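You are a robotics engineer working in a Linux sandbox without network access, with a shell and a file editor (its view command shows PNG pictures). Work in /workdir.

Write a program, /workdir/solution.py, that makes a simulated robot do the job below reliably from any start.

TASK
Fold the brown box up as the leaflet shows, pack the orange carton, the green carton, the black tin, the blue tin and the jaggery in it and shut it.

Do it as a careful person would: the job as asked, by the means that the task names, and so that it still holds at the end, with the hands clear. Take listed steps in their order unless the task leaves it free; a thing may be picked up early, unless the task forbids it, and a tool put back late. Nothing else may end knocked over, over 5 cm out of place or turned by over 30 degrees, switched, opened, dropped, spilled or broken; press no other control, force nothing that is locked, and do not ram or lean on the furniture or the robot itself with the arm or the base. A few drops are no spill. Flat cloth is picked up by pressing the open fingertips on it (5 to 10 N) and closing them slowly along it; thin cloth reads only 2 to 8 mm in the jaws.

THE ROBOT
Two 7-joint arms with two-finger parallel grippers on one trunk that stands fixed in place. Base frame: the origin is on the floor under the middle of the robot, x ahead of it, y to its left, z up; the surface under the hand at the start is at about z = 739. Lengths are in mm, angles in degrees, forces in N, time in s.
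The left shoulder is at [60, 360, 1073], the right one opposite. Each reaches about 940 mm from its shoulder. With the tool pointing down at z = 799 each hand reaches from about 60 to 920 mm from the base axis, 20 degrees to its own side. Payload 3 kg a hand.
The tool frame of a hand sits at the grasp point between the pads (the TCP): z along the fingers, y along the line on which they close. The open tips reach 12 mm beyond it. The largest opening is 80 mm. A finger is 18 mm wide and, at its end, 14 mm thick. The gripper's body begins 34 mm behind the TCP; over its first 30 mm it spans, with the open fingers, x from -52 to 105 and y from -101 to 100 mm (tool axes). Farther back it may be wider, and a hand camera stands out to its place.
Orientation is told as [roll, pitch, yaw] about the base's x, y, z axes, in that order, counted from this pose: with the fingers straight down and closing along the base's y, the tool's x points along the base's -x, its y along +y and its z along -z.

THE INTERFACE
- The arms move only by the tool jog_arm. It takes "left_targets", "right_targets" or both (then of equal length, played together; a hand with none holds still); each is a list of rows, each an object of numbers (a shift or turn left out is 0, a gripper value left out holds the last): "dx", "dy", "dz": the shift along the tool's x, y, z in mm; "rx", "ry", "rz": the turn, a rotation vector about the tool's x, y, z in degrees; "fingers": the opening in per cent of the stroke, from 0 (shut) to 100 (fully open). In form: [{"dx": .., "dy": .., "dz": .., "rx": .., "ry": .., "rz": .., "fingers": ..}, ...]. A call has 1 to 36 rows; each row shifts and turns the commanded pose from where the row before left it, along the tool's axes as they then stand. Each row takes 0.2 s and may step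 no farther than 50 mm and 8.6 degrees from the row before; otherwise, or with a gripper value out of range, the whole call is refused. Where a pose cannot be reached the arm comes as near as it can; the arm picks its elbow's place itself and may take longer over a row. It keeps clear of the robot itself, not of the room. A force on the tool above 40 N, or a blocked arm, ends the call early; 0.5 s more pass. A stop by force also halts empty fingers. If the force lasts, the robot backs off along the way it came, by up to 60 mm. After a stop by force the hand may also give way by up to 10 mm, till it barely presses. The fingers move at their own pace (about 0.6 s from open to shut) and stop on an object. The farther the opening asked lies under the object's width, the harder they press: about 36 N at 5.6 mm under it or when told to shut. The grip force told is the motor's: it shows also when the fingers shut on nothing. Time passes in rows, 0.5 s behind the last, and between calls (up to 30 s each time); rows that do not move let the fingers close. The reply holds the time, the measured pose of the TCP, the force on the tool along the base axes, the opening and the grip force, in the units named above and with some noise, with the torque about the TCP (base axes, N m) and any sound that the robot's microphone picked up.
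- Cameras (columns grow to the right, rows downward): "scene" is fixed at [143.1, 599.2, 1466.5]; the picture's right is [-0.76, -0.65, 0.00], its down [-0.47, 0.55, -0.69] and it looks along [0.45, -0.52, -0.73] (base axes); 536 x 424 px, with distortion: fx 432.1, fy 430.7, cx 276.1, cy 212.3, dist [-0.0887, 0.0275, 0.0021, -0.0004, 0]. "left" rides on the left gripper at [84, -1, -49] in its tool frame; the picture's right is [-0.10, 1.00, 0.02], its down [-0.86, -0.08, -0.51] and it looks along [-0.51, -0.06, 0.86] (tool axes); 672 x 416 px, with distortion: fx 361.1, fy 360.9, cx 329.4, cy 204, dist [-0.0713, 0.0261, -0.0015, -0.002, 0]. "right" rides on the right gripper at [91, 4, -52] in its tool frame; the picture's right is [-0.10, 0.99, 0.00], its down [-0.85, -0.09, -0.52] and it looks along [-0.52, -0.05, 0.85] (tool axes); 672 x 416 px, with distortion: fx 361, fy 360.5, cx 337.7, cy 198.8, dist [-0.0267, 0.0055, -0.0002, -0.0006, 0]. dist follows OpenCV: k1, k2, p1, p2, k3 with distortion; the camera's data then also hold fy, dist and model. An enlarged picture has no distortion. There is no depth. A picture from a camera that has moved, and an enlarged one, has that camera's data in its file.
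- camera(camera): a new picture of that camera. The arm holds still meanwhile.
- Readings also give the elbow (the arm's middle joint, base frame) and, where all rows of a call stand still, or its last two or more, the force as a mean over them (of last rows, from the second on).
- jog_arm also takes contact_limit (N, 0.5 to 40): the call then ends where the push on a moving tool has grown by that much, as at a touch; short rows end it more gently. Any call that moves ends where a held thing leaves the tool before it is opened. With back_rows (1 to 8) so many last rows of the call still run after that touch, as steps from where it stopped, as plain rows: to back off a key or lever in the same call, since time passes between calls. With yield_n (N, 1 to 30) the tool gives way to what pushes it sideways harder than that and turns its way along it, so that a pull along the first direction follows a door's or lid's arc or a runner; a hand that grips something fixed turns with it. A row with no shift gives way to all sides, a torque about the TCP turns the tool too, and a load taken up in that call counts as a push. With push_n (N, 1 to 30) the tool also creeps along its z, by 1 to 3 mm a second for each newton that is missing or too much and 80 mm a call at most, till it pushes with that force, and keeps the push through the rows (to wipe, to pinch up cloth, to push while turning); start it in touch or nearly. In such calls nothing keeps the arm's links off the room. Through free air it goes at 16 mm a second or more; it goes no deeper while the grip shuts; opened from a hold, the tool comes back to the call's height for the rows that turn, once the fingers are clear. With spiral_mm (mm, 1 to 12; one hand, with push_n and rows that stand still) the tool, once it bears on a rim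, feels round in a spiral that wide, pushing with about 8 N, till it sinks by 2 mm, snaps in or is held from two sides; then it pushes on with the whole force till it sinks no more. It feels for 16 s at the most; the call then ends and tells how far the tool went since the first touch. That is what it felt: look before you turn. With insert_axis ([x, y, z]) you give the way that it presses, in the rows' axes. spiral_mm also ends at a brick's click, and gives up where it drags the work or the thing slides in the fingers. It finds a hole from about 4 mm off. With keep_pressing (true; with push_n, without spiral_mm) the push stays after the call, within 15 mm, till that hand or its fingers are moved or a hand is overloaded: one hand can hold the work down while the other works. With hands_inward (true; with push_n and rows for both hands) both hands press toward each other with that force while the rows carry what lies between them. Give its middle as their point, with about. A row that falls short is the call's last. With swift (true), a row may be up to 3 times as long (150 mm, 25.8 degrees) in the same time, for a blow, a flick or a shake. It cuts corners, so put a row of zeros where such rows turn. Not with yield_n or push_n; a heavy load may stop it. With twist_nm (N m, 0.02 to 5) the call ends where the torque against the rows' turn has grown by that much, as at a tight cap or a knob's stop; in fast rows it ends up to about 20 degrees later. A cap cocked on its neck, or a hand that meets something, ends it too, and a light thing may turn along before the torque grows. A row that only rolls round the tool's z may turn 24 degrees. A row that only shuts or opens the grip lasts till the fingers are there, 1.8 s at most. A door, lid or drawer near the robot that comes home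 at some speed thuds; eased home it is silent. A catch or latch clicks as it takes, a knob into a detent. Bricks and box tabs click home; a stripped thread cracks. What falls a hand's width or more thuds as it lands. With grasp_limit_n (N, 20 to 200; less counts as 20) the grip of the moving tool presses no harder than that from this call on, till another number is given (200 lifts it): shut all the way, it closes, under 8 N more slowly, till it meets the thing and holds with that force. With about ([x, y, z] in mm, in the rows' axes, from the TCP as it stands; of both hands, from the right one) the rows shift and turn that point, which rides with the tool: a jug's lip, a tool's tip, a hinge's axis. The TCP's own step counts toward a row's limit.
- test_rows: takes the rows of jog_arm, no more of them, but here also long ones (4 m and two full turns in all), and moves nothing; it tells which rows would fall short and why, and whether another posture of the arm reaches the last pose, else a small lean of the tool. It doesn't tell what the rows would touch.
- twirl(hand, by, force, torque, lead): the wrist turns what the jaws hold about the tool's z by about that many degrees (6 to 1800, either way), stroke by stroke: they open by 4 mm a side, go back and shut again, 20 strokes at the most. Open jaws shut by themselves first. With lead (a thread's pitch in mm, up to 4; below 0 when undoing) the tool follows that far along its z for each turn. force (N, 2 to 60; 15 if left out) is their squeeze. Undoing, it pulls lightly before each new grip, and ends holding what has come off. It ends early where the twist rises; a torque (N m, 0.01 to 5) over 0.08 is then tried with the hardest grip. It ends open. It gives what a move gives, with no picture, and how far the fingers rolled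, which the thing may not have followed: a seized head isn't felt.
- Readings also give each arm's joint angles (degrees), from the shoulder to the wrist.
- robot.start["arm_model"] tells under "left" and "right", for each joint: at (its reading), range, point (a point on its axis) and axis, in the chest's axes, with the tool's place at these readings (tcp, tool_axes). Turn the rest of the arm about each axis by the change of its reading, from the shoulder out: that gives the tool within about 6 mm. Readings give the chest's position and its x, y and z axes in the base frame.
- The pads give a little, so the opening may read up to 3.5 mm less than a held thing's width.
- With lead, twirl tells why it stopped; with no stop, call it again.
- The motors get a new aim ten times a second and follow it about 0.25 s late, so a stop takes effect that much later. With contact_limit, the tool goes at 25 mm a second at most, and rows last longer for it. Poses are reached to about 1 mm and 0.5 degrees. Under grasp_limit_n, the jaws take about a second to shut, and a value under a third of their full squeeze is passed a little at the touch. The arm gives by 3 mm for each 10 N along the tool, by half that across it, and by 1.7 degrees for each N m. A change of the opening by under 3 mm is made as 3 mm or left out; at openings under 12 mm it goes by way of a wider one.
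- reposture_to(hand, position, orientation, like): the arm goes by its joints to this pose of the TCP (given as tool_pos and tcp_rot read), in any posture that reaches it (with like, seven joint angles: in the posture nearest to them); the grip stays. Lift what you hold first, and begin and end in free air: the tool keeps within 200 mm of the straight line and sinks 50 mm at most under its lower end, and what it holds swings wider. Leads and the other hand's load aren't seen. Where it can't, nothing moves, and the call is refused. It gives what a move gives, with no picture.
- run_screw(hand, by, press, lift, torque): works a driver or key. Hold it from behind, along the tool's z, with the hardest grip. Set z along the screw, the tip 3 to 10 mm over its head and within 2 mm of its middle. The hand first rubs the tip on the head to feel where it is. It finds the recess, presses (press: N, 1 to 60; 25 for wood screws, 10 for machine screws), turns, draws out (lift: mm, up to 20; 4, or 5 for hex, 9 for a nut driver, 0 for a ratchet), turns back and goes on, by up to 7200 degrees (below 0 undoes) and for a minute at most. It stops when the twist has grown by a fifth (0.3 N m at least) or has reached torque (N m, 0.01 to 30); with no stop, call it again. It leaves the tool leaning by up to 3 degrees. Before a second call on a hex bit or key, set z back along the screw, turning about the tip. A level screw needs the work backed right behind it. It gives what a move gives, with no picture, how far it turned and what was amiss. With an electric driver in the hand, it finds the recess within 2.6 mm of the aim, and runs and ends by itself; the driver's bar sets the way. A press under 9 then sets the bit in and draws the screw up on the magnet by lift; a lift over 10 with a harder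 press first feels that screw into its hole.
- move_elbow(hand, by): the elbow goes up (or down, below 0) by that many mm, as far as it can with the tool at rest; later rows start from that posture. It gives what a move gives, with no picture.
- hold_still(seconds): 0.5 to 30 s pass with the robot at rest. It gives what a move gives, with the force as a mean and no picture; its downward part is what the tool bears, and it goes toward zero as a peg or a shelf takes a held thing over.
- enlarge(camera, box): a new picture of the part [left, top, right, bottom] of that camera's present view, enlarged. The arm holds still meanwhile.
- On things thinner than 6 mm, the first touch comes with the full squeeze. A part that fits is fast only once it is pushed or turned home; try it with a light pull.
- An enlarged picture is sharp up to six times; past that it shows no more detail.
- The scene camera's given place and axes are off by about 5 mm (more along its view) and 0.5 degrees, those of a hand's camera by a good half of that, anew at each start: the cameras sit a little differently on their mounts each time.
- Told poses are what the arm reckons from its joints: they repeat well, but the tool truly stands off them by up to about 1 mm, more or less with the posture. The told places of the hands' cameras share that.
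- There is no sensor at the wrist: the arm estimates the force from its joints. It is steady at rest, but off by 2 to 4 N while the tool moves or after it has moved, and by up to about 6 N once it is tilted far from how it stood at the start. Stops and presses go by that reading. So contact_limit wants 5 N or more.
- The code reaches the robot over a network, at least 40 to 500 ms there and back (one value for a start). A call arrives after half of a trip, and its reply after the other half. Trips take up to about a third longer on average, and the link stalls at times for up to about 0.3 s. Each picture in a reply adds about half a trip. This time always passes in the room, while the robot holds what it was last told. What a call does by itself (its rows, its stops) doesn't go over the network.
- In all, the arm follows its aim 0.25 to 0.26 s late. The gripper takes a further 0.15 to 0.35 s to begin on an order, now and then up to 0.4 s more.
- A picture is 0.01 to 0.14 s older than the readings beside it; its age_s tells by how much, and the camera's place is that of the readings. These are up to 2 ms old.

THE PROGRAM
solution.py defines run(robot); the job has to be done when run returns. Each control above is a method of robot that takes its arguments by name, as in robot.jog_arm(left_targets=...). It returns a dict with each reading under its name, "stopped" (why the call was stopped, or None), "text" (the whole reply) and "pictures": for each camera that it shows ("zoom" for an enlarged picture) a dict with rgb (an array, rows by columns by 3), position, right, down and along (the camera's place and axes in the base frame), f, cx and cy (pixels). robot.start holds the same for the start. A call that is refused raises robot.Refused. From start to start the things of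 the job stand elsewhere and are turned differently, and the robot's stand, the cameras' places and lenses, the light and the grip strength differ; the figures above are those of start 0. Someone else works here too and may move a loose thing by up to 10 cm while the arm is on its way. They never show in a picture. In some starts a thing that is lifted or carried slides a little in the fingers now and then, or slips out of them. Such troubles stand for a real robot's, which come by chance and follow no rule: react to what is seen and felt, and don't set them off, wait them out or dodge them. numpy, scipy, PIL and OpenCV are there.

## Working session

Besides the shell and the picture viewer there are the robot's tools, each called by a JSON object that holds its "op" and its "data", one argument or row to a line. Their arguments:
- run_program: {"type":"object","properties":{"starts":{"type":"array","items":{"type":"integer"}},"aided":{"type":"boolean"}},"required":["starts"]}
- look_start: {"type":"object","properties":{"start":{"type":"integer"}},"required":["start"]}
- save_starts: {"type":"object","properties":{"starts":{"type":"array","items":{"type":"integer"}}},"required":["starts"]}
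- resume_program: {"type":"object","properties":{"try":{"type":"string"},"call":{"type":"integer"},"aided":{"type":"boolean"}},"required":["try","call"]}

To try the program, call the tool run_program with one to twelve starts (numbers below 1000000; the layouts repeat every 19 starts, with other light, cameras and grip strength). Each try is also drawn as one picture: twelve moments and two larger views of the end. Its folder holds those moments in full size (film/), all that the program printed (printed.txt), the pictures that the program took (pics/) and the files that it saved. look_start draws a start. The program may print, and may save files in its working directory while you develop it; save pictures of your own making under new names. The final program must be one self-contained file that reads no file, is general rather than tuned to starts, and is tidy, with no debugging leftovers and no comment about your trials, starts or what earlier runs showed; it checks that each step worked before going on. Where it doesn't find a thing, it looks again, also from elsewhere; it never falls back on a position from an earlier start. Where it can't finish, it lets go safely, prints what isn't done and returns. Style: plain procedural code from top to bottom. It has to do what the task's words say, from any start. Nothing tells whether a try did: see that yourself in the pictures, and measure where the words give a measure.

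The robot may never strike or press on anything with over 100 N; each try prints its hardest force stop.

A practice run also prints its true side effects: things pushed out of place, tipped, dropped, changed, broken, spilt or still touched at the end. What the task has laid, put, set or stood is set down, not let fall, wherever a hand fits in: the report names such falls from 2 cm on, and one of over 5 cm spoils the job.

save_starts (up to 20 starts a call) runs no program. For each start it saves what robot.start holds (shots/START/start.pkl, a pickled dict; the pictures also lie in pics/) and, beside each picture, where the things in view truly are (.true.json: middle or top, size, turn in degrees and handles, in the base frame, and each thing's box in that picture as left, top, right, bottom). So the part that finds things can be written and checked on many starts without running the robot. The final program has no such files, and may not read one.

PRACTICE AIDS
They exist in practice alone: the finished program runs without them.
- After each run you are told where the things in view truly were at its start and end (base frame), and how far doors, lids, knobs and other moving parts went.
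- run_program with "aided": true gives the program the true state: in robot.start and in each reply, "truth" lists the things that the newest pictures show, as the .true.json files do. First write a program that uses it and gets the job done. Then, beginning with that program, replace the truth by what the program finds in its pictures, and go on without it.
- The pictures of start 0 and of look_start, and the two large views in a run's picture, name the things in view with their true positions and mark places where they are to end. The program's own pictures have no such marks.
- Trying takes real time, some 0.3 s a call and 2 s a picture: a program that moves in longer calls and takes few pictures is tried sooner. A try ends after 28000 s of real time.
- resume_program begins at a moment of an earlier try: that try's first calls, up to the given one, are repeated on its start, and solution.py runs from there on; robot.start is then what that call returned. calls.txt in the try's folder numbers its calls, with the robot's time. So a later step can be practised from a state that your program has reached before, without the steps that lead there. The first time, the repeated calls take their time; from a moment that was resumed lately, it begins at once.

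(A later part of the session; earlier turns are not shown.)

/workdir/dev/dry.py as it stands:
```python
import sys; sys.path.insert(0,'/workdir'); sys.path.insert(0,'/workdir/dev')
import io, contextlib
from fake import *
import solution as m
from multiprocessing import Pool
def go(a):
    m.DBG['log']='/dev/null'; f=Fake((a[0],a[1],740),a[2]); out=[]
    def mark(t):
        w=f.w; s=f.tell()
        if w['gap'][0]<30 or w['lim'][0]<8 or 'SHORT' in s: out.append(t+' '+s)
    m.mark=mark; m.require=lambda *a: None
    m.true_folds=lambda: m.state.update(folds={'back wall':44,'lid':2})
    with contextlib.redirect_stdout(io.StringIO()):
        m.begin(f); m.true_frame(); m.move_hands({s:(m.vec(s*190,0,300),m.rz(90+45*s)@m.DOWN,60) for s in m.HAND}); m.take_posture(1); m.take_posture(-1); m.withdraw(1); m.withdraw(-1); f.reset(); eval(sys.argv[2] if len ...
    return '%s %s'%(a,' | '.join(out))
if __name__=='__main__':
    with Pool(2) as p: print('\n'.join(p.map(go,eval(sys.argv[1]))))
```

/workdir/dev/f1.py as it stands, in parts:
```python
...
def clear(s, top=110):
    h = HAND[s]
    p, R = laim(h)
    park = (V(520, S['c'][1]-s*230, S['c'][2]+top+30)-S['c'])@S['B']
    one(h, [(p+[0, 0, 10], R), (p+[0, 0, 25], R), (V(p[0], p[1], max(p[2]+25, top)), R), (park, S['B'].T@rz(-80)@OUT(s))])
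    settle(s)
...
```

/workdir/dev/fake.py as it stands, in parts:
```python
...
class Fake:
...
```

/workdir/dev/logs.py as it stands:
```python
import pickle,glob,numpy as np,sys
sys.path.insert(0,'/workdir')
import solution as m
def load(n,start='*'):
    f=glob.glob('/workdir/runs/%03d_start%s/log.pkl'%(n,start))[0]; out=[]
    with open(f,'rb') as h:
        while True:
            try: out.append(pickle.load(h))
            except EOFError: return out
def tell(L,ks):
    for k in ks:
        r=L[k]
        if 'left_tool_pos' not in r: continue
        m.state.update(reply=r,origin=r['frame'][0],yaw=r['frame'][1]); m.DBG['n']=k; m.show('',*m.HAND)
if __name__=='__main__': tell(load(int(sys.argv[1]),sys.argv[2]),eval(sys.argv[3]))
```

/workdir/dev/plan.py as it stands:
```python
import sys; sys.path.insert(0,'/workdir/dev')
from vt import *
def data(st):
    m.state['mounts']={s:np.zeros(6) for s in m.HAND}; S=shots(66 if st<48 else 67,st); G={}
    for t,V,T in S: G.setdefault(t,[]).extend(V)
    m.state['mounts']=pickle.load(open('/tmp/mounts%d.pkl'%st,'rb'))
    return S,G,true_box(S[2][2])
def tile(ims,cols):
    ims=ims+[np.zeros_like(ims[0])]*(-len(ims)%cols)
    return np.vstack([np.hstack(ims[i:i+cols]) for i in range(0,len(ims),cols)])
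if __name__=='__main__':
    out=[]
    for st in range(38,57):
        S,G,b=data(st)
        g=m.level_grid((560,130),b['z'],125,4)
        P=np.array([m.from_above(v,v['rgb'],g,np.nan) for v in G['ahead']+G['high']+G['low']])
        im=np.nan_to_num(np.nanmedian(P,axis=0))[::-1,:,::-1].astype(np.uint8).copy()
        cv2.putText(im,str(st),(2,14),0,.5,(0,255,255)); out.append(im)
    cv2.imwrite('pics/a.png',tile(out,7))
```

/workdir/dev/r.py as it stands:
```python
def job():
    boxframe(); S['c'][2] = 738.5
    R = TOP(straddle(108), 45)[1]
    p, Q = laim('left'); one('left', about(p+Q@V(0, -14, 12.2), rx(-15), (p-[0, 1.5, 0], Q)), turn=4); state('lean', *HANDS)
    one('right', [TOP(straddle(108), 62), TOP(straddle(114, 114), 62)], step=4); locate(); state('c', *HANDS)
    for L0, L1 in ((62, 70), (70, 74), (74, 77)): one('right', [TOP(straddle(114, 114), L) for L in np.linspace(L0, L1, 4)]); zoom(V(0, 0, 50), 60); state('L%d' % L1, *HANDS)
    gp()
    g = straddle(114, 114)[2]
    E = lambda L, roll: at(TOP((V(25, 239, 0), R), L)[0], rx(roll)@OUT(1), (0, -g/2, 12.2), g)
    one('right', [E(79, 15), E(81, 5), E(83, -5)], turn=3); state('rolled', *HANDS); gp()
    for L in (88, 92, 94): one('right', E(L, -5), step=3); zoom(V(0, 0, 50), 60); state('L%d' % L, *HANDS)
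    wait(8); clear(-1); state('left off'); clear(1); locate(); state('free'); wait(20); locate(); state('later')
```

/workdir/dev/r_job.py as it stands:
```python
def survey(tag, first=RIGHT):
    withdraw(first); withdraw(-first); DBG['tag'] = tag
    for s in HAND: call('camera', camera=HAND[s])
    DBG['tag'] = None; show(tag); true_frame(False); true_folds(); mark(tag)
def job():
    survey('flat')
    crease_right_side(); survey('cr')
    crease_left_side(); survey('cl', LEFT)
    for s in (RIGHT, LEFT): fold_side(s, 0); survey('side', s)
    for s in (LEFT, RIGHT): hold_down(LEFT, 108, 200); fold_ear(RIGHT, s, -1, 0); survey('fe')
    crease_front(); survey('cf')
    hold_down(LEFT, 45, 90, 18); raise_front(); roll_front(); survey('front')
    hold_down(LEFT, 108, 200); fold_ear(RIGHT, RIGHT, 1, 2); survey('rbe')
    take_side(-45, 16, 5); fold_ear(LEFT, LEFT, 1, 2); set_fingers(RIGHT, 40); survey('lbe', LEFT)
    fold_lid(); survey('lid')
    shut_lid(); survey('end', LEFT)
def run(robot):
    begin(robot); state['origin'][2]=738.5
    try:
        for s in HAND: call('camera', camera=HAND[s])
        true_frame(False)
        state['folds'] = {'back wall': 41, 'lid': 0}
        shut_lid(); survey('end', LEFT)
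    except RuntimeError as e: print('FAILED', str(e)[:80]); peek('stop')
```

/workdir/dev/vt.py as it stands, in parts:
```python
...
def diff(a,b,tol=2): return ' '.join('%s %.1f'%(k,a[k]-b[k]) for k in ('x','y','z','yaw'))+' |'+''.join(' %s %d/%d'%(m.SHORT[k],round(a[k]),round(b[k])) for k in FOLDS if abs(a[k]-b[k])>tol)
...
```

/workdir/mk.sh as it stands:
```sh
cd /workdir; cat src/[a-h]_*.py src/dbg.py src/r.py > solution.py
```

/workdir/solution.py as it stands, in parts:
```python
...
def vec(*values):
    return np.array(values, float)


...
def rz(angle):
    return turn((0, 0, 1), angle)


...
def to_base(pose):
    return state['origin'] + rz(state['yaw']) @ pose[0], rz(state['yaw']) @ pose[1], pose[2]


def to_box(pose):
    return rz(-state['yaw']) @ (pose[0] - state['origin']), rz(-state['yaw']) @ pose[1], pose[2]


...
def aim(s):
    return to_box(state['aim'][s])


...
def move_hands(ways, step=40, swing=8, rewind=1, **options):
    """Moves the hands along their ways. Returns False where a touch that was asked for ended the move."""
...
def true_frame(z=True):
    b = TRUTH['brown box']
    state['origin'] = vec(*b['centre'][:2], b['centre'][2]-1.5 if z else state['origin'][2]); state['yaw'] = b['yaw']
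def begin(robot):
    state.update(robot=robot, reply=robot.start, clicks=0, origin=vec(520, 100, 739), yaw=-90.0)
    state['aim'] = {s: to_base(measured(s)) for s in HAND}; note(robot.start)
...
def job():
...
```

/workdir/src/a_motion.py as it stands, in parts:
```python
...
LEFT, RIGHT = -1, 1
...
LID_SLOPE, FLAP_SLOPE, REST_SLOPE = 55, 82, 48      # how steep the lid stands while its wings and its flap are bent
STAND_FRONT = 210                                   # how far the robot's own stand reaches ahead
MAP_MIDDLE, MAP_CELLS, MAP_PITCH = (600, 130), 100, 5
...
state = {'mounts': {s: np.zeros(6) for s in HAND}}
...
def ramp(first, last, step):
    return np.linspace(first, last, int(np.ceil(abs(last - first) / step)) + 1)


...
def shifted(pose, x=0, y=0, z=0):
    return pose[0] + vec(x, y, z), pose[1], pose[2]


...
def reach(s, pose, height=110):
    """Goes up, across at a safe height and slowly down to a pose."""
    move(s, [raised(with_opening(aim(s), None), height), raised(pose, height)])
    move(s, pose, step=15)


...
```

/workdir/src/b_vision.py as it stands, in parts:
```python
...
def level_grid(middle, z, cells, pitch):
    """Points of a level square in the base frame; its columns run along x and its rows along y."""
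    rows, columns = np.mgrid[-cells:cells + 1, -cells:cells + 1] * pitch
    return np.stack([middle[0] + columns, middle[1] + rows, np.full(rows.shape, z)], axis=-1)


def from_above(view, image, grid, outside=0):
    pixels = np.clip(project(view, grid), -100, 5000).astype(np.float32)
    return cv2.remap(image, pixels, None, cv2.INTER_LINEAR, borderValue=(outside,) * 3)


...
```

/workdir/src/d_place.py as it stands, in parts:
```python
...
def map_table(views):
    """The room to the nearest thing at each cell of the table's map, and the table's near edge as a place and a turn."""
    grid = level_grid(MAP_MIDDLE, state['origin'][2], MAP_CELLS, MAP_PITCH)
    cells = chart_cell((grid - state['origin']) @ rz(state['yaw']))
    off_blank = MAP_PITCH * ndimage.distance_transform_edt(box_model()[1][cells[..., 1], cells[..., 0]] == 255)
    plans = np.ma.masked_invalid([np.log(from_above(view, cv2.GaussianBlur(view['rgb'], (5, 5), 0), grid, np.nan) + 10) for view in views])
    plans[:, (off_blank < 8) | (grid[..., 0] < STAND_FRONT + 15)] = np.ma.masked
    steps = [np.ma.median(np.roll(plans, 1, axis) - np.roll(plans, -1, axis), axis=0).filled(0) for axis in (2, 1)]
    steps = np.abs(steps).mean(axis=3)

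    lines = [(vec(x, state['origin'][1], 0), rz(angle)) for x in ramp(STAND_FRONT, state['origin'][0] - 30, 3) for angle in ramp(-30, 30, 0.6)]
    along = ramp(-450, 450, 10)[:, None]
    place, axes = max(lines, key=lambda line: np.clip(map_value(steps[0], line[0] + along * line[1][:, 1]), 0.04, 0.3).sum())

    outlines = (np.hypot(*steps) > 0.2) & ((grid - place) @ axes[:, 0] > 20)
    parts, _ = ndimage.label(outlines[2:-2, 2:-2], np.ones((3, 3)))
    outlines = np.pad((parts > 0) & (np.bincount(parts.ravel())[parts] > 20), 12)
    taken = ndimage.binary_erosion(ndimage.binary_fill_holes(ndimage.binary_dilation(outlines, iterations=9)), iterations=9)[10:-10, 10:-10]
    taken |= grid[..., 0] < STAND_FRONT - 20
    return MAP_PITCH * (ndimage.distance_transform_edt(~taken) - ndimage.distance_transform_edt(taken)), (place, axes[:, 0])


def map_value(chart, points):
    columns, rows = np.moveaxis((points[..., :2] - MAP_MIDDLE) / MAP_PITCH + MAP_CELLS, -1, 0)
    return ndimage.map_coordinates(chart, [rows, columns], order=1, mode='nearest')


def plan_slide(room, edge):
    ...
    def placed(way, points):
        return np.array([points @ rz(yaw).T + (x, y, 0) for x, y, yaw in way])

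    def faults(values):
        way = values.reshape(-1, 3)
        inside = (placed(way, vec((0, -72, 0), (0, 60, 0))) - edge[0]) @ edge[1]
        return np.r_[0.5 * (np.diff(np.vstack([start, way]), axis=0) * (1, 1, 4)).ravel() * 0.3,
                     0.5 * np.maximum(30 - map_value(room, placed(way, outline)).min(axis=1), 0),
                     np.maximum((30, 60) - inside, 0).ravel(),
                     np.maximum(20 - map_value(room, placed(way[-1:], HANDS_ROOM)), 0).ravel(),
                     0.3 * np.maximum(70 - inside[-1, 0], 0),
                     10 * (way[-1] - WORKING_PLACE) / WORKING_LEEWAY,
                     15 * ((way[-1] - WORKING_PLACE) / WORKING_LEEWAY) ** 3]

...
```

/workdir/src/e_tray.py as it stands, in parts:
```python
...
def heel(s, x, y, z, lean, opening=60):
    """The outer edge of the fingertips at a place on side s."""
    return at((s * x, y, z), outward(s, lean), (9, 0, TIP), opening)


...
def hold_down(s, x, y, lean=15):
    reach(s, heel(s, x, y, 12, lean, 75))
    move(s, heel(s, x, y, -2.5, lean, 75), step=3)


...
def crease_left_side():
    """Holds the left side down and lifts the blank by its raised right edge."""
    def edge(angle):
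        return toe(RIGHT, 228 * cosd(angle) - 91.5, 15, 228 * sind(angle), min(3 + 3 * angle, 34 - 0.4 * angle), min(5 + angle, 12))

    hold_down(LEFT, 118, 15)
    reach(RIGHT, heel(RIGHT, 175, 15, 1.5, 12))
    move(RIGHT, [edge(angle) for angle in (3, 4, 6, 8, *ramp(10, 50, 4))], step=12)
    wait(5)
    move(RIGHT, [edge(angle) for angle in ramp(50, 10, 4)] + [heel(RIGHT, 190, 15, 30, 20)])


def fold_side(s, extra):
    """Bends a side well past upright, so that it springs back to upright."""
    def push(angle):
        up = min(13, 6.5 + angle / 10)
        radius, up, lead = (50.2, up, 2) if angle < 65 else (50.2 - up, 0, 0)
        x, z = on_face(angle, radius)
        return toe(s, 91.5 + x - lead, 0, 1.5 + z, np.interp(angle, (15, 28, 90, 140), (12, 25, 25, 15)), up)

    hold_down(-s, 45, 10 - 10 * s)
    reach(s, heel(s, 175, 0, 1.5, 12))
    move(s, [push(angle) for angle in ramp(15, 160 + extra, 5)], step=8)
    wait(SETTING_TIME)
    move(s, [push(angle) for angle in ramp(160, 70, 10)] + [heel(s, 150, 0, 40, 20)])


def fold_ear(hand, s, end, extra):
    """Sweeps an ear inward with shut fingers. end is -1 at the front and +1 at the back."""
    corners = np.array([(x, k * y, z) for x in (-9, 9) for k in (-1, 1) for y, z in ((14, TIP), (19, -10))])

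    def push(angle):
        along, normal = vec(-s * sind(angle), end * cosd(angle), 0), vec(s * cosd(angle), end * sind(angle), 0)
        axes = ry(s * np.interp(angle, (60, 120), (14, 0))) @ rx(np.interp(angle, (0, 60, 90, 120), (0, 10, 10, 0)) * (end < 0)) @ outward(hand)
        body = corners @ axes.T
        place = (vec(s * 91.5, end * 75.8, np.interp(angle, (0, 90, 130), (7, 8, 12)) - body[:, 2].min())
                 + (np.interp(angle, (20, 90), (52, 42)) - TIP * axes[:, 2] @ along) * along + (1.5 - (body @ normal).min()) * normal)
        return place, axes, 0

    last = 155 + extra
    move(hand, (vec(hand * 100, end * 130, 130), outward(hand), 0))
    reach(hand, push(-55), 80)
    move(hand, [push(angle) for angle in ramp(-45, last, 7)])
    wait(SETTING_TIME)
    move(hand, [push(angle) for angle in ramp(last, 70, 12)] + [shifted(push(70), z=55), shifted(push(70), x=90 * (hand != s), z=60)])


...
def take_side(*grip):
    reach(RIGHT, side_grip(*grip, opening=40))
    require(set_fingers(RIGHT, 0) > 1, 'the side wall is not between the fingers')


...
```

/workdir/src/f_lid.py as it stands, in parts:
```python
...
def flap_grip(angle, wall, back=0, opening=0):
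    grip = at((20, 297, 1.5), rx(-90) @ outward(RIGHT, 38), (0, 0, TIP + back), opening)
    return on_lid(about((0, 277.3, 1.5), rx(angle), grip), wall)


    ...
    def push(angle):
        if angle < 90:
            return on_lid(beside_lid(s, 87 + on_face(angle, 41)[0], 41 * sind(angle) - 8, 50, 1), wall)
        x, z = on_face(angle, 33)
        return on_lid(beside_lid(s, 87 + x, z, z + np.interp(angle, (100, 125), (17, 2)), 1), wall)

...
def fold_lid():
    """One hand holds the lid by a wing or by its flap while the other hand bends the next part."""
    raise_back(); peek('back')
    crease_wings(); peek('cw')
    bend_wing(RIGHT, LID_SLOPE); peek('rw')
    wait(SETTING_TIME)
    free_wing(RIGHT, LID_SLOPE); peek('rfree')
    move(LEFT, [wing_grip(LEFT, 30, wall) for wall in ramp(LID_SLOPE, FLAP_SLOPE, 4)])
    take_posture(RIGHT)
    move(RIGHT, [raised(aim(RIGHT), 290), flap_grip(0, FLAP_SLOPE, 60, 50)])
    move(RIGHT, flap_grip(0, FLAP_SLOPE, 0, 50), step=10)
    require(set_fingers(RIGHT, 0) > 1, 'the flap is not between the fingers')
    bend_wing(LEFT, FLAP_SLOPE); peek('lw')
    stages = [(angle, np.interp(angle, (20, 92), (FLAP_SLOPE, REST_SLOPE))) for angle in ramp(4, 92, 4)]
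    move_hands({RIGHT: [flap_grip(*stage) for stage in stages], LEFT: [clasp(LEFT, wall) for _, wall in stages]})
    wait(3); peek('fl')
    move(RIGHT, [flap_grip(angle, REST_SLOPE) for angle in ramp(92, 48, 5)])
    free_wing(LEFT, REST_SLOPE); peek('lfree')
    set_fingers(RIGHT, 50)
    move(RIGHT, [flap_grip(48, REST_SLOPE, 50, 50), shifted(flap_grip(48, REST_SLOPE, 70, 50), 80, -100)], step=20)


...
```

View /workdir/pics/a.png

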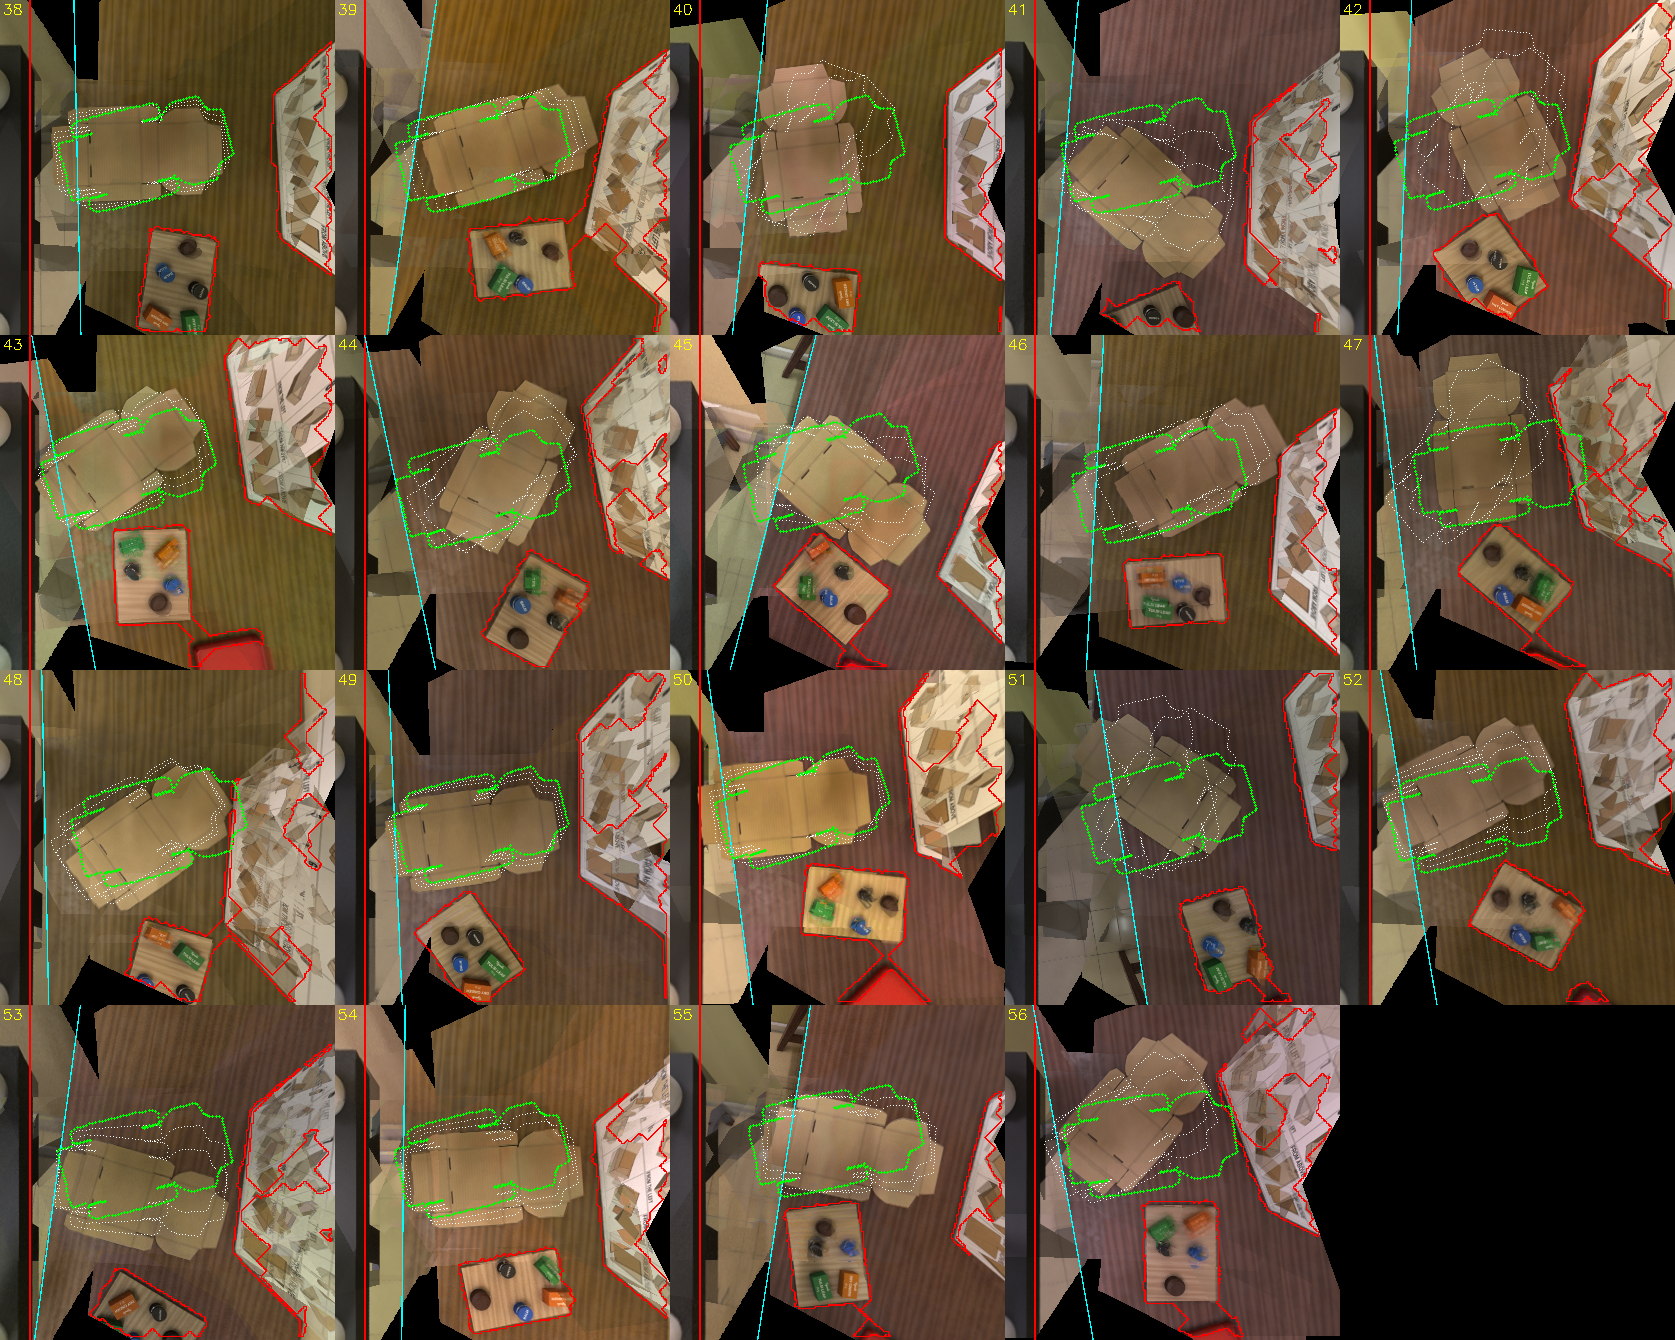

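```bash
cd /workdir && python - <<'E'
p='/workdir/src/d_place.py'; s=open(p).read()
a=s.index("    outlines = (np.hypot"); b=s.index("    return MAP_PITCH * (")
s=s[:a]+'''    parts, _ = ndimage.label((np.hypot(*steps) > 0.2) & ((grid - place) @ axes[:, 0] > 20), np.ones((3, 3)))
    outlines = 1.0 * (parts > 0) * (np.bincount(parts.ravel())[parts] > 20)
    behind = np.max([map_value(outlines, state['origin'] + part * (grid - state['origin'])) for part in ramp(0.1, 1, 0.008)], axis=0)
    taken = (ndimage.grey_closing(behind, 7) > 0.5) | (grid[..., 0] < STAND_FRONT - 20)
'''+s[b:]
s=s.replace("np.maximum(30 - map_value(room, placed(way, outline))","np.maximum(28 - map_value(room, placed(way, outline))").replace("np.maximum(20 - map_value(room, placed(way[-1:]","np.maximum(14 - map_value(room, placed(way[-1:]")
s=s.replace("0.5 * (np.diff(np.vstack([start, way]), axis=0) * (1, 1, 4)).ravel() * 0.3","0.15 * (np.diff(np.vstack([start, way]), axis=0) * (1, 1, 4)).ravel()")
open(p,'w').write(s)
E
sh mk.sh && OMP_NUM_THREADS=1 python -W ignore dev/plan2.py; cp dev/r_full.py /tmp/r_full.py; cp src/r.py dev/r_data.py; cp dev/r_job.py src/r.py; sh mk.sh; OMP_NUM_THREADS=1 python dev/dry.py "[(425,218,-73),(425,218,-78),(533,218,-78),(533,218,-72),(520,208,-75),(529,190,-73),(445,160,-76),(440,200,-76),(475,160,-76)]"
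```

```text
38 0.5 0.1 goal [473.2 160.5 -76.2] clear 70 end 85 hands 53 edge 144
39 0.6 0.2 goal [479.3 161.  -75.9] clear 27 end 74 hands 41 edge 145
40 0.6 0.1 goal [478.1 158.  -74.8] clear 92 end 94 hands 116 edge 137
41 0.5 0.5 goal [468.  157.  -76.7] clear 27 end 27 hands 25 edge 190
42 0.6 0.3 goal [465.1 165.9 -74.3] clear 25 end 26 hands 14 edge 172
43 0.4 0.4 goal [432.  216.7 -72.2] clear 21 end 21 hands -10 edge 157
44 0.6 0.1 goal [481.1 160.9 -75.3] clear 31 end 70 hands 68 edge 191
45 0.6 0.4 goal [516.2 203.1 -74. ] clear 24 end 24 hands 5 edge 88
46 0.7 0.3 goal [499.4 161.3 -75.6] clear 27 end 47 hands 17 edge 130
47 0.6 0.6 goal [434.1 211.1 -70.4] clear 12 end 12 hands 5 edge 179
48 0.5 0.3 goal [443.9 157.4 -75.3] clear 22 end 22 hands 19 edge 211
49 0.5 0.1 goal [473.4 158.5 -76.1] clear 27 end 32 hands 22 edge 196
50 0.4 0.2 goal [440.2 202.8 -72.8] clear 26 end 30 hands 7 edge 170
51 0.6 0.2 goal [529.2 189.7 -73.4] clear 89 end 129 hands 91 edge 93
52 0.5 0.2 goal [441.8 186.  -76.4] clear 21 end 21 hands 13 edge 146
53 0.5 0.1 goal [471.7 155.9 -76.4] clear 28 end 30 hands 26 edge 196
54 0.6 0.1 goal [477.3 157.8 -76.1] clear 40 end 68 hands 65 edge 174
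55 0.6 0.2 goal [534.1 217.3 -73. ] clear 27 end 31 hands 0 edge 79
56 0.5 0.7 goal [416.2 178.3 -81.7] clear 14 end 14 hands 2 edge 151
(425, 218, -73) cr gap  65(5,6) lim  6l3 | cl gap 138(6,8) lim  7l4 | side gap  22(8,8) lim  9l4 | side gap  22(8,8) lim  5l4 | fe gap -12(2,5) lim 22l4[-102  200   10] [-148  -90   79] | lbe gap  17(8,8) lim 20l4 | over gap  26(8,8) lim 18l4 | on gap  25(8,8) lim 19l4 | L60 gap  20(8,8) lim 20l4 | stop gap  28(5,7) lim 31l2 | shut gap  16(8,8) lim 32l2
(425, 218, -78) side gap  22(8,8) lim 10l4 | side gap  22(8,8) lim  8l4 | fe gap  -5(2,5) lim 14r4[-102  200   10] [-148  -90   79] | lbe gap  17(8,8) lim 23l4 | over gap  26(8,8) lim 20r7 | on gap  25(8,8) lim 23l4 | L60 gap  20(8,8) lim 24l4 | stop gap  25(5,7) lim 30l2 | c gap  29(5,7) lim 32l2 | shut gap  16(8,8) lim 32l2
(533, 218, -78) side gap  22(8,8) lim 29l4 | side gap  22(8,8) lim 26l4 | fe gap  17(5,6) lim -24r4 SHORT r 219 | lbe gap  17(8,8) lim 33l4 | cw gap  49(8,8) lim -2r4 SHORT r 7 | lfree gap  69(8,8) lim -7r4 SHORT r 32 | lid gap 107(3,5) lim -24r4 SHORT r 584 | over gap  26(8,8) lim 33l2 | on gap  25(8,8) lim 17r4 | L60 gap  20(8,8) lim 21r4 | stop gap  18(5,7) lim 23l2 | c gap  23(5,7) lim 25l2 | shut gap  16(8,8) lim 25l2
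(533, 218, -72) side gap  22(8,8) lim 28l4 | side gap  22(8,8) lim 22l4 | fe gap  29(5,7) lim -9r4 SHORT r 8 | rbe gap  66(5,6) lim -24r4 SHORT r 284 | lbe gap  18(8,8) lim 32l4 | back gap 107(8,7) lim -24r4 SHORT r 94 | cw gap -80(1,6) lim -24r4[-112  145  137] [112 145 137] SHORT r 1904 | rw gap 143(8,8) lim -8r4 SHORT r 40 | rfree gap 143(8,8) lim -11r4 SHORT r 28 | lw gap  84(8,8) lim  0r2 | lfree gap  69(8,8) lim -10r4 SHORT r 51 | lid gap 157(5,5) lim -10r4 SHORT r 52 | over gap  26(8,8) lim 34l4 | on gap  25(8,8) lim 12r4 | L60 gap  20(8,8) lim 17r4 | stop gap  22(5,7) lim 24l2 | c gap  27(5,7) lim 25l2 | shut gap  16(8,8) lim 25l2
(520, 208, -75) side gap  22(8,8) lim 26l4 | side gap  22(8,8) lim 21l4 | fe gap  29(5,7) lim -24r4 SHORT r 196 | lbe gap  18(8,8) lim 32l4 | cw gap  48(8,8) lim -5r4 | rw gap 143(8,8) lim  7r4 | lfree gap  69(8,8) lim -11r4 SHORT r 26 | lid gap 117(3,5) lim -24r4 SHORT r 588 | over gap  26(8,8) lim 34l4 | on gap  25(8,8) lim 27r4 | L60 gap  20(8,8) lim 29r4 | stop gap  22(5,7) lim 24l2 | c gap  26(5,7) lim 26l2 | shut gap  16(8,8) lim 26l2
(529, 190, -73) side gap  22(8,8) lim 28l4 | side gap  22(8,8) lim 21l4 | fe gap  28(5,7) lim 19r4 | lbe gap  18(8,8) lim 31l4 | cw gap  44(8,8) lim -24r4 SHORT r 1877 | rw gap 157(5,8) lim  0r2 SHORT r 454 | rfree gap 157(5,8) lim  0r2 SHORT r 435 | lw gap  84(8,8) lim  0r2 SHORT r 434 | lfree gap  69(8,8) lim -10r4 SHORT r 30 | lid gap 162(5,5) lim -10r4 SHORT r 30 | over gap  26(8,8) lim 33l4 | on gap  25(8,8) lim 30r4 | L60 gap  20(8,8) lim 32r4 | stop gap  23(5,7) lim 23l2 | c gap  28(5,7) lim 25l2 | shut gap  16(8,8) lim 25l2
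(445, 160, -76) side gap  22(8,8) lim 15l4 | side gap  22(8,8) lim  9l4 | fe gap  27(5,7) lim 27l4 | lbe gap  18(8,8) lim 25l4 | over gap  26(8,8) lim 18r7 | on gap  25(8,8) lim 21l4 | L60 gap  20(8,8) lim 22l4 | shut gap  16(8,8) lim 29l2
(440, 200, -76) side gap  22(8,8) lim 12l4 | side gap  22(8,8) lim  8l4 | fe gap  11(2,5) lim 25l4[-102  200   10] [-148  -90   79] | lbe gap  17(8,8) lim 24l4 | over gap  26(8,8) lim 21l4 | on gap  25(8,8) lim 22l4 | L60 gap  20(8,8) lim 23l4 | stop gap  27(5,7) lim 29l2 | shut gap  16(8,8) lim 30l2
(475, 160, -76) side gap  22(8,8) lim 20l4 | side gap  22(8,8) lim 13l4 | fe gap  28(5,7) lim 30l4 | lbe gap  18(8,8) lim 30l4 | over gap  26(8,8) lim 23r7 | on gap  25(8,8) lim 26l4 | L60 gap  20(8,8) lim 27l4 | stop gap  28(5,7) lim 26l2 | shut gap  16(8,8) lim 27l2
```

```bash
cd /workdir && cat > dev/slack.py <<'E'
import sys; sys.path.insert(0,'/workdir'); sys.path.insert(0,'/workdir/dev')
import io, contextlib
from fake import *
import solution as m
m.DBG['log']='/dev/null'; f=Fake((470,165,740),-76); P=[]; PH=[]
f.check=lambda: P.append(m.to_box(f.aim['right']+(0,)))
def mark(t): PH.append((t,list(P))); P.clear()
m.mark=mark; m.require=lambda *a: None; m.peek=lambda t:mark(t)
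m.true_folds=lambda: m.state.update(folds={'back wall':44,'lid':2})
with contextlib.redirect_stdout(io.StringIO()):
    m.begin(f); m.true_frame(); m.move_hands({s:(m.vec(s*190,0,300),m.rz(90+45*s)@m.DOWN,60) for s in m.HAND}); m.job()
G=eval(sys.argv[1]); print(G)
for t,Q in PH:
    if not Q: continue
    row=[]
    for x,y,a in G:
        m.state.update(origin=m.vec(x,y,735),yaw=a); sl=[]
        for q in Q:
            p,R,_=m.to_base(q); d=(p-207*R[:,2]-(60,-360,1073))@R; sl.append(719-np.hypot(np.hypot(d[0],d[1])-88,d[2]))
        row.append((min(sl),Q[np.argmin(sl)][0]))
    if min(r[0] for r in row)<35: print('%-6s'%t,' '.join('%4d'%r[0] for r in row),row[0][1].round())
E
python dev/slack.py "[(533,217,-73),(533,217,-80),(533,217,-87),(533,217,-94),(516,203,-74),(516,205,-85),(516,205,-95),(529,190,-73),(540,130,-76),(475,160,-76)]"
```

```text
[(533, 217, -73), (533, 217, -80), (533, 217, -87), (533, 217, -94), (516, 203, -74), (516, 205, -85), (516, 205, -95), (529, 190, -73), (540, 130, -76), (475, 160, -76)]
fe      -11  -34  -56  -77    4  -32  -61   14   53   53 [-148.  -90.   21.]
rbe      -6   11   29   40   17   45   62   13   47   81 [100. 130. 130.]
cw      -28   12   54   95   -1   62  120  -15    8   62 [122. 165. 125.]
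rw      -22   15   47   79    4   58  103   -8   16   67 [135. 174. 116.]
rfree   -16   16   47   79    9   58  103    0   28   72 [ 56. 158. 127.]
lw        6   30   54   77   33   68  101   17   39   95 [212. 152. 131.]
fl       19   42   59   76   45   75   98   38   71  109 [ 28. 109. 227.]
lfree   -49  -24    0   26  -23   13   51  -30    1   41 [ 28. 209. 178.]
lid     -49  -24    0   26  -23   13   51  -30    1   41 [ 28. 209. 178.]
on        8   14   20   27   30   39   49   30   66   91 [ 10. -31. 200.]
L60      12   18   25   31   35   43   53   35   71   96 [ 10. -33. 154.]
```

```bash
cd /workdir && python - <<'E'
for p in ('src/r.py','dev/r_job.py'):
    s=open(p).read()
    s=s.replace("for s in (LEFT, RIGHT): hold_down(LEFT, 108, 200); fold_ear(RIGHT, s, -1, 0); survey('fe')","""for s in (LEFT, RIGHT):
        h = s if state['origin'][0] > 490 else RIGHT
        hold_down(-h, 108, 200); fold_ear(h, s, -1, 0); survey('fe', h)""")
    open(p,'w').write(s)
s=open('dev/dry.py').read().replace("w['gap'][0]<30","w['gap'][0]<(14 if w['gap'][1:]==(8,8) else 22)"); open('dev/dry.py','w').write(s)
E
sh mk.sh; OMP_NUM_THREADS=1 python dev/dry.py "[(533,217,-92),(533,217,-88),(533,217,-96),(516,205,-87),(529,190,-86),(540,130,-79),(545,150,-82),(495,160,-78),(495,200,-84),(489,200,-82),(489,180,-80),(432,217,-79),(440,203,-78),(416,178,-80),(434,211,-72),(500,120,-76),(450,120,-76)]"
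```

```text
(533, 217, -92) back gap 107(8,7) lim -24l4 SHORT l 287 | cw gap 280(2,5) lim -24l4 SHORT l 801 SHORT r 18 | rw gap 351(2,3) lim -24l4 | rfree gap 365(2,3) lim -24l4 | lw gap 114(8,8) lim -24l4 SHORT l 320 | fl gap 116(8,8) lim -24l4 SHORT l 240 | lfree gap 102(8,8) lim -24l4 SHORT l 143 | lid gap 162(5,5) lim -24l4 SHORT l 378 | over gap -29(3,6) lim -24l4[-64   1 144] [-30 -93  37] SHORT l 336 | free gap -61(3,8) lim -24l4[-64   1 144] [  -8 -137  144] | on gap -29(3,8) lim -24l4[-64   1 144] [   0 -142  199] | L60 gap  66(3,8) lim -24l4 SHORT l 323 | astride gap  93(3,8) lim -24l4 SHORT l 342 | stop gap  13(5,7) lim 22l2 | c gap  18(5,7) lim 24l2
(533, 217, -88) fe gap 126(7,5) lim -11r4 SHORT r 9 | cw gap  53(8,8) lim  0r7 SHORT r 14 | over gap  15(3,6) lim 24l2 | stop gap  14(5,7) lim 22l2 | c gap  19(5,7) lim 24l2
(533, 217, -96) fe gap 148(8,8) lim  0l6 SHORT l 82 | over gap -27(3,6) lim  2l4[-64 229  85] [-30 -93  37] | free gap   4(3,6) lim 20r7[-64   1 144] [   0 -142  177] | on gap -13(3,6) lim 26r7[-64   1 144] [   0 -142  198] | stop gap  12(5,6) lim 21l2 | c gap  18(5,7) lim 24l2
(516, 205, -87) fe gap 136(7,5) lim  7l4 | cw gap  47(8,8) lim  1r7 | stop gap  15(5,7) lim 23l2 | c gap  20(5,7) lim 25l2
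(529, 190, -86) fe gap 129(7,5) lim  3r4 | cw gap  47(8,8) lim  2r7 | stop gap  16(5,7) lim 22l2 | c gap  21(5,7) lim 24l2
(540, 130, -79) fe gap 105(8,5) lim -24r4 SHORT r 297
(545, 150, -82) fe gap 112(6,5) lim -9r4 SHORT r 7 | stop gap  18(5,7) lim 20l2
(495, 160, -78) fe gap 125(7,5) lim  3l4
(495, 200, -84) fe gap 135(7,5) lim  4l4 | stop gap  18(5,7) lim 25l2
(489, 200, -82) fe gap  24(5,6) lim -10r4 SHORT r 8 | stop gap  20(5,7) lim 25l2
(489, 180, -80) 
(432, 217, -79) fe gap   2(2,5) lim  9r4[-102  200   10] [-148  -90   79]
(440, 203, -78) fe gap  12(2,5) lim 22r4
(416, 178, -80) side gap  22(8,8) lim  6l4 | fe gap   8(2,5) lim 23l4[-102  200   10] [-148  -90   79] | fl gap  69(8,8) lim  6r6 | lfree gap  69(8,8) lim  6r6
(434, 211, -72) cr gap  68(5,6) lim  6l3 | side gap  22(8,8) lim  5l4 | fe gap  -2(2,5) lim 23l4[-102  200   10] [-148  -90   79]
(500, 120, -76) fe gap 121(7,5) lim  4l4
(450, 120, -76) cw gap  47(8,8) lim  4l5
```

```bash
cd /workdir && python - <<'E'
for p in ('src/r.py','dev/r_job.py'):
    s=open(p).read()
    s=s.replace("""        hold_down(-h, 108, 200); fold_ear(h, s, -1, 0); survey('fe', h)""","""        hold_down(LEFT, 108, 200) if h == RIGHT else take_side(40, 16, 0)
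        fold_ear(h, s, -1, 0); survey('fe', h)""")
    open(p,'w').write(s)
p='src/e_tray.py'; s=open(p).read()
s=s.replace("heel(RIGHT, 175, 15, 1.5, 12)","heel(RIGHT, 168, 15, 1.5, 12)").replace("heel(s, 175, 0, 1.5, 12)","heel(s, 168, 0, 1.5, 12)")
s=s.replace("min(3 + 3 * angle, 34 - 0.4 * angle)","min(4.5 + 2.4 * angle, 34 - 0.4 * angle)").replace("(15, 28, 90, 140)","(15, 35, 90, 140)")
s=s.replace("reach(hand, push(-55), 80)","reach(hand, push(-55), 74)")
open(p,'w').write(s)
p='src/f_lid.py'; s=open(p).read()
s=s.replace("[flap_grip(48, REST_SLOPE, 50, 50), shifted(flap_grip(48, REST_SLOPE, 70, 50), 80, -100)]","[flap_grip(48, REST_SLOPE, 42, 50), shifted(flap_grip(48, REST_SLOPE, 50, 50), 80, -100)]")
open(p,'w').write(s)
E
sh mk.sh; python dev/slack.py "[(538,200,-79),(538,200,-83),(538,200,-87),(513,203,-78),(513,203,-82),(540,150,-79),(489,200,-78)]"; OMP_NUM_THREADS=1 python dev/dry.py "[(538,200,-80),(538,200,-83),(538,200,-86),(513,203,-78),(513,203,-82),(540,150,-79),(545,150,-82),(495,160,-78),(495,200,-80),(489,200,-78),(432,212,-77),(500,120,-76)]"
```

```text
[(538, 200, -79), (538, 200, -83), (538, 200, -87), (513, 203, -78), (513, 203, -82), (540, 150, -79), (489, 200, -78)]
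fe      -18  -31  -43   -7  -20   25    4 [-148.  -90.   21.]
rbe      15   25   36   30   40   43   50 [100. 130. 130.]
cw        8   32   55   24   47   23   47 [122. 165. 125.]
rw       14   33   51   29   48   28   51 [ 57. 159. 126.]
rfree    15   33   51   30   48   34   51 [ 56. 158. 127.]
lw       33   46   59   48   61   57   69 [ 28. 111. 227.]
lfree   -23   -8    5   -7    6    1   13 [ 28. 209. 178.]
lid     -23   -8    5   -7    6    1   13 [ 28. 209. 178.]
on       21   25   29   36   39   55   54 [ 10. -31. 200.]
L60      26   30   33   40   44   60   59 [ 10. -33. 154.]
(538, 200, -80) fe gap  12(8,8) lim  9l4 | cw gap  48(8,8) lim  0r7 SHORT r 4 | lfree gap  69(8,8) lim -13r4 SHORT r 18 | lid gap 102(3,5) lim -24r4 SHORT r 604 | stop gap  18(5,7) lim 22l2
(538, 200, -83) fe gap  12(8,8) lim 10l4 | cw gap  48(8,8) lim  0r7 SHORT r 5 | lfree gap  69(8,8) lim -7r4 SHORT r 10 | lid gap 101(3,5) lim -24r4 SHORT r 649 | stop gap  16(5,7) lim 22l2 | c gap  21(5,7) lim 24l2
(538, 200, -86) fe gap  12(8,8) lim 10l4 | cw gap  49(8,8) lim  0r7 SHORT r 6 | lfree gap  69(8,8) lim  6r4 | lid gap 160(5,5) lim  6r4 | stop gap  15(5,7) lim 21l2 | c gap  20(5,7) lim 23l2
(513, 203, -78) fe gap  12(8,8) lim  4l4 | cw gap  47(8,8) lim  2r7 | lfree gap  69(8,8) lim -1r4 SHORT r 9 | lid gap 108(2,5) lim -24r4 SHORT r 634 | stop gap  20(5,7) lim 24l2
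(513, 203, -82) fe gap  12(8,8) lim  6l4 | cw gap  47(8,8) lim  2r7 | stop gap  18(5,7) lim 24l2
(540, 150, -79) fe gap  12(8,8) lim 10l4 | lfree gap  69(8,8) lim  6r4 | lid gap 161(5,5) lim  6r4 | stop gap  21(5,7) lim 21l2
(545, 150, -82) fe gap  12(8,8) lim 11l4 | stop gap  18(5,7) lim 20l2
(495, 160, -78) fe gap  12(8,8) lim  3l4
(495, 200, -80) fe gap  12(8,8) lim  2l4 | stop gap  21(5,7) lim 25l2
(489, 200, -78) 
(432, 212, -77) fe gap   3(2,5) lim 20r4[-102  200   10] [-148  -90   72]
(500, 120, -76) fe gap  12(8,8) lim  5l4
```

```bash
cd /workdir && grep -h '!!' runs/*/printed.txt | tail -8; grep -h -i 'out of reach' runs/*/calls.txt runs/*/printed.txt | tail -4 | cut -c1-500; grep -h 'STOP' runs/*/printed.txt | sed 's/[0-9.]\+/N/g' | sort | uniq -c | sort -rn | head; tail -3 runs/065_start16/calls.txt | cut -c1-300; python - <<'E'
import sys,re; sys.path.insert(0,'/workdir/dev')
from logs import *
seen={}
for n in range(30,66):
    try: L=load(n)
    except: continue
    for r in L:
        if r.get('stopped'): seen[re.sub(r'[-\d.]+','N',r['stopped'])]=r['stopped']
print('\n'.join(seen.values()))
E
```

```text
   !! right hand out of reac .. row 2: the arm would meet the other arm; short by 14.0 mm and 0.0 degrees)
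   !! right hand out of reac .. row 1: the arm would meet the other arm; short by 6.0 mm and 0.0 degrees)
   !! left hand out of reach .. row 1
   !! left hand out of reach .. row 1
   !! right hand out of reac .. row 9: the arm would meet the other arm; short by 15.0 mm and 4.0 degrees)
   !! right hand out of reac .. row 7: the arm would meet the other arm; short by 3.0 mm and 0.0 degrees)
   !! right hand out of reac .. row 2: the arm would meet the other arm; short by 3.0 mm and 0.0 degrees)
   !! right hand out of reac .. row 2: the arm would meet the other arm; short by 5.0 mm and 0.0 degrees)
a [   0.5 -101.2   -0.5] [ 1.   2.4 -1.1] ['right hand out of reach, approached as far as the arm can: row 12 (row 12: the arm would meet the other arm; short by 10.0 mm and 0.0 degrees)'] [-0.2 -3.7  0.6]
   !! left hand out of reach .. row 1
   !! left hand out of reach .. row 1
      1 touch        t=N l p=[-N   -N   N] F=[N N N] g=N/N box[N, N, N] y-N tN STOP:stopped in row N (left hand): the force on the tool changed by as much
      1 gN t-N      t=N l p=[-N    N   N] F=[ N -N  N] g=N/N box[N, N, N] y-N tN STOP:stopped in row N (left hand): the force on the tool passed its limit a
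      1 gN          t=N l p=[-N    N   N] F=[-N -N  N] g=N/N box[N, N, N] y-N tN LS=N STOP:stopped in row N (left hand): the force on the tool passed its limit a
      1 N stopped: box(N,N,N)y-NtN LS=N LFE=-N LW=N BW=-N LID=N STOP
      1 N stopped: box(N,-N,N)y-NtN LW=N RW=N LID=N FL=-N STOP
      1 N pinch: r(N,-N,N)F(-N,N,-N)gN box(N,N,N)y-NtN RFE=N STOP
      1 N earN: l(-N,-N,N)F(N,N,-N)gN box(N,N,N)y-NtN LS=N LFE=N IW=N STOP
      1 N earN: l(-N,-N,N)F(-N,N,N)gN box(N,N,N)y-NtN LS=N LFE=N RBE=N IW=N STOP
      1 N cN: r(N,-N,N)F(N,-N,N)gN box(-N,N,N)y-NtN RS=N RFE=N LFE=N FW=N IW=N STOP
      1 N cN: r(N,-N,N)F(N,-N,N)gN box(-N,N,N)y-NtN RS=N LS=N RFE=N LFE=N WT=N STOP
425 836.6 s jog_arm
426 836.6 s camera
427 836.8 s camera
stopped in row 3 (left hand): the force on the tool passed its limit at 40 N (the readings are from after the stop); the commanded pose is now the measured one
stopped in row 12 (right hand): the force on the tool passed its limit at 73 N (the readings are from after the stop); the commanded pose is now the measured one
stopped in row 23 (right hand): the held thing left the tool; the commanded pose is now the measured one
stopped in row 10 (left hand): the held thing left the tool; the commanded pose is now the measured one
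stopped in row 10 (left hand): the force on the tool changed by as much as was asked; the commanded pose now lies on the row's line, as far along as the tool got
stopped in row 6 (right hand): the force on the tool changed by as much as was asked; the commanded pose now lies on the row's line, as far along as the tool got
```

```bash
cd /workdir && cat > /tmp/a.py <<'E'
import sys; sys.path.insert(0,'/workdir/dev')
from plan import *
from multiprocessing import Pool
def feat(c): c=np.log(np.asarray(c)+10); return np.array([c.mean(),c[0]-c[1],c[2]-c[1]])
def col(v,p,r):
    P=m.from_above(v,v['rgb'],m.level_grid(p,p[2],r,1.),np.nan).reshape(-1,3)
    return feat(np.median(P,axis=0))
def go(st):
    S,G,b=data(st); R={}; ims=[]
    card=np.nanmedian([col(v,m.vec(b['x'],b['y'],b['z']),60) for v in G['ahead']+G['high']+G['low'] if v['hand']==1],axis=0); R['card']=[card]
    k=0
    for tag,V,T in S:
        if tag in('wide','close','near'):
            for n in m.THINGS:
                p=m.vec(*T[n]['centre'][:2],T[n]['foot_top_z'][1]); R.setdefault(n,[]).append(col(V[0],p,14)-card)
            R.setdefault('table',[]).append(col(V[0],m.vec(*T['remedy board']['centre'])+m.rz(T['remedy board']['yaw'])@(130,0,0),14)-card)
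    return R,[cv2.resize(np.nan_to_num(G[t][st%5]['rgb'])[:,:,::-1].astype(np.uint8),None,fx=.42,fy=.42,interpolation=cv2.INTER_AREA) for t in('close','near')]
with Pool(2) as p: R=p.map(go,range(38,57))
np.set_printoptions(precision=2)
for n in R[0][0]:
    A=np.array([x for r in R for x in r[0][n]]); print('%-14s'%n,*np.nanpercentile(A,[0,5,50,95,100],axis=0).T)
cv2.imwrite('pics/a.png',tile([i for r in R[:18] for i in r[1]],6))
E
OMP_NUM_THREADS=1 python -W ignore /tmp/a.py
```

```text
multiprocessing.pool.RemoteTraceback: 
"""
Traceback (most recent call last):
  File "/tmp/a.py", line 16, in go
    R.setdefault('table',[]).append(col(V[0],m.vec(*T['remedy board']['centre'])+m.rz(T['remedy board']['yaw'])@(130,0,0),14)-card)
                                                    ~^^^^^^^^^^^^^^^^
KeyError: 'remedy board'
"""

The above exception was the direct cause of the following exception:

Traceback (most recent call last):
  File "/tmp/a.py", line 18, in <module>
    with Pool(2) as p: R=p.map(go,range(38,57))
                         ~~~~~^^^^^^^^^^^^^^^^^
KeyError: 'remedy board'
```

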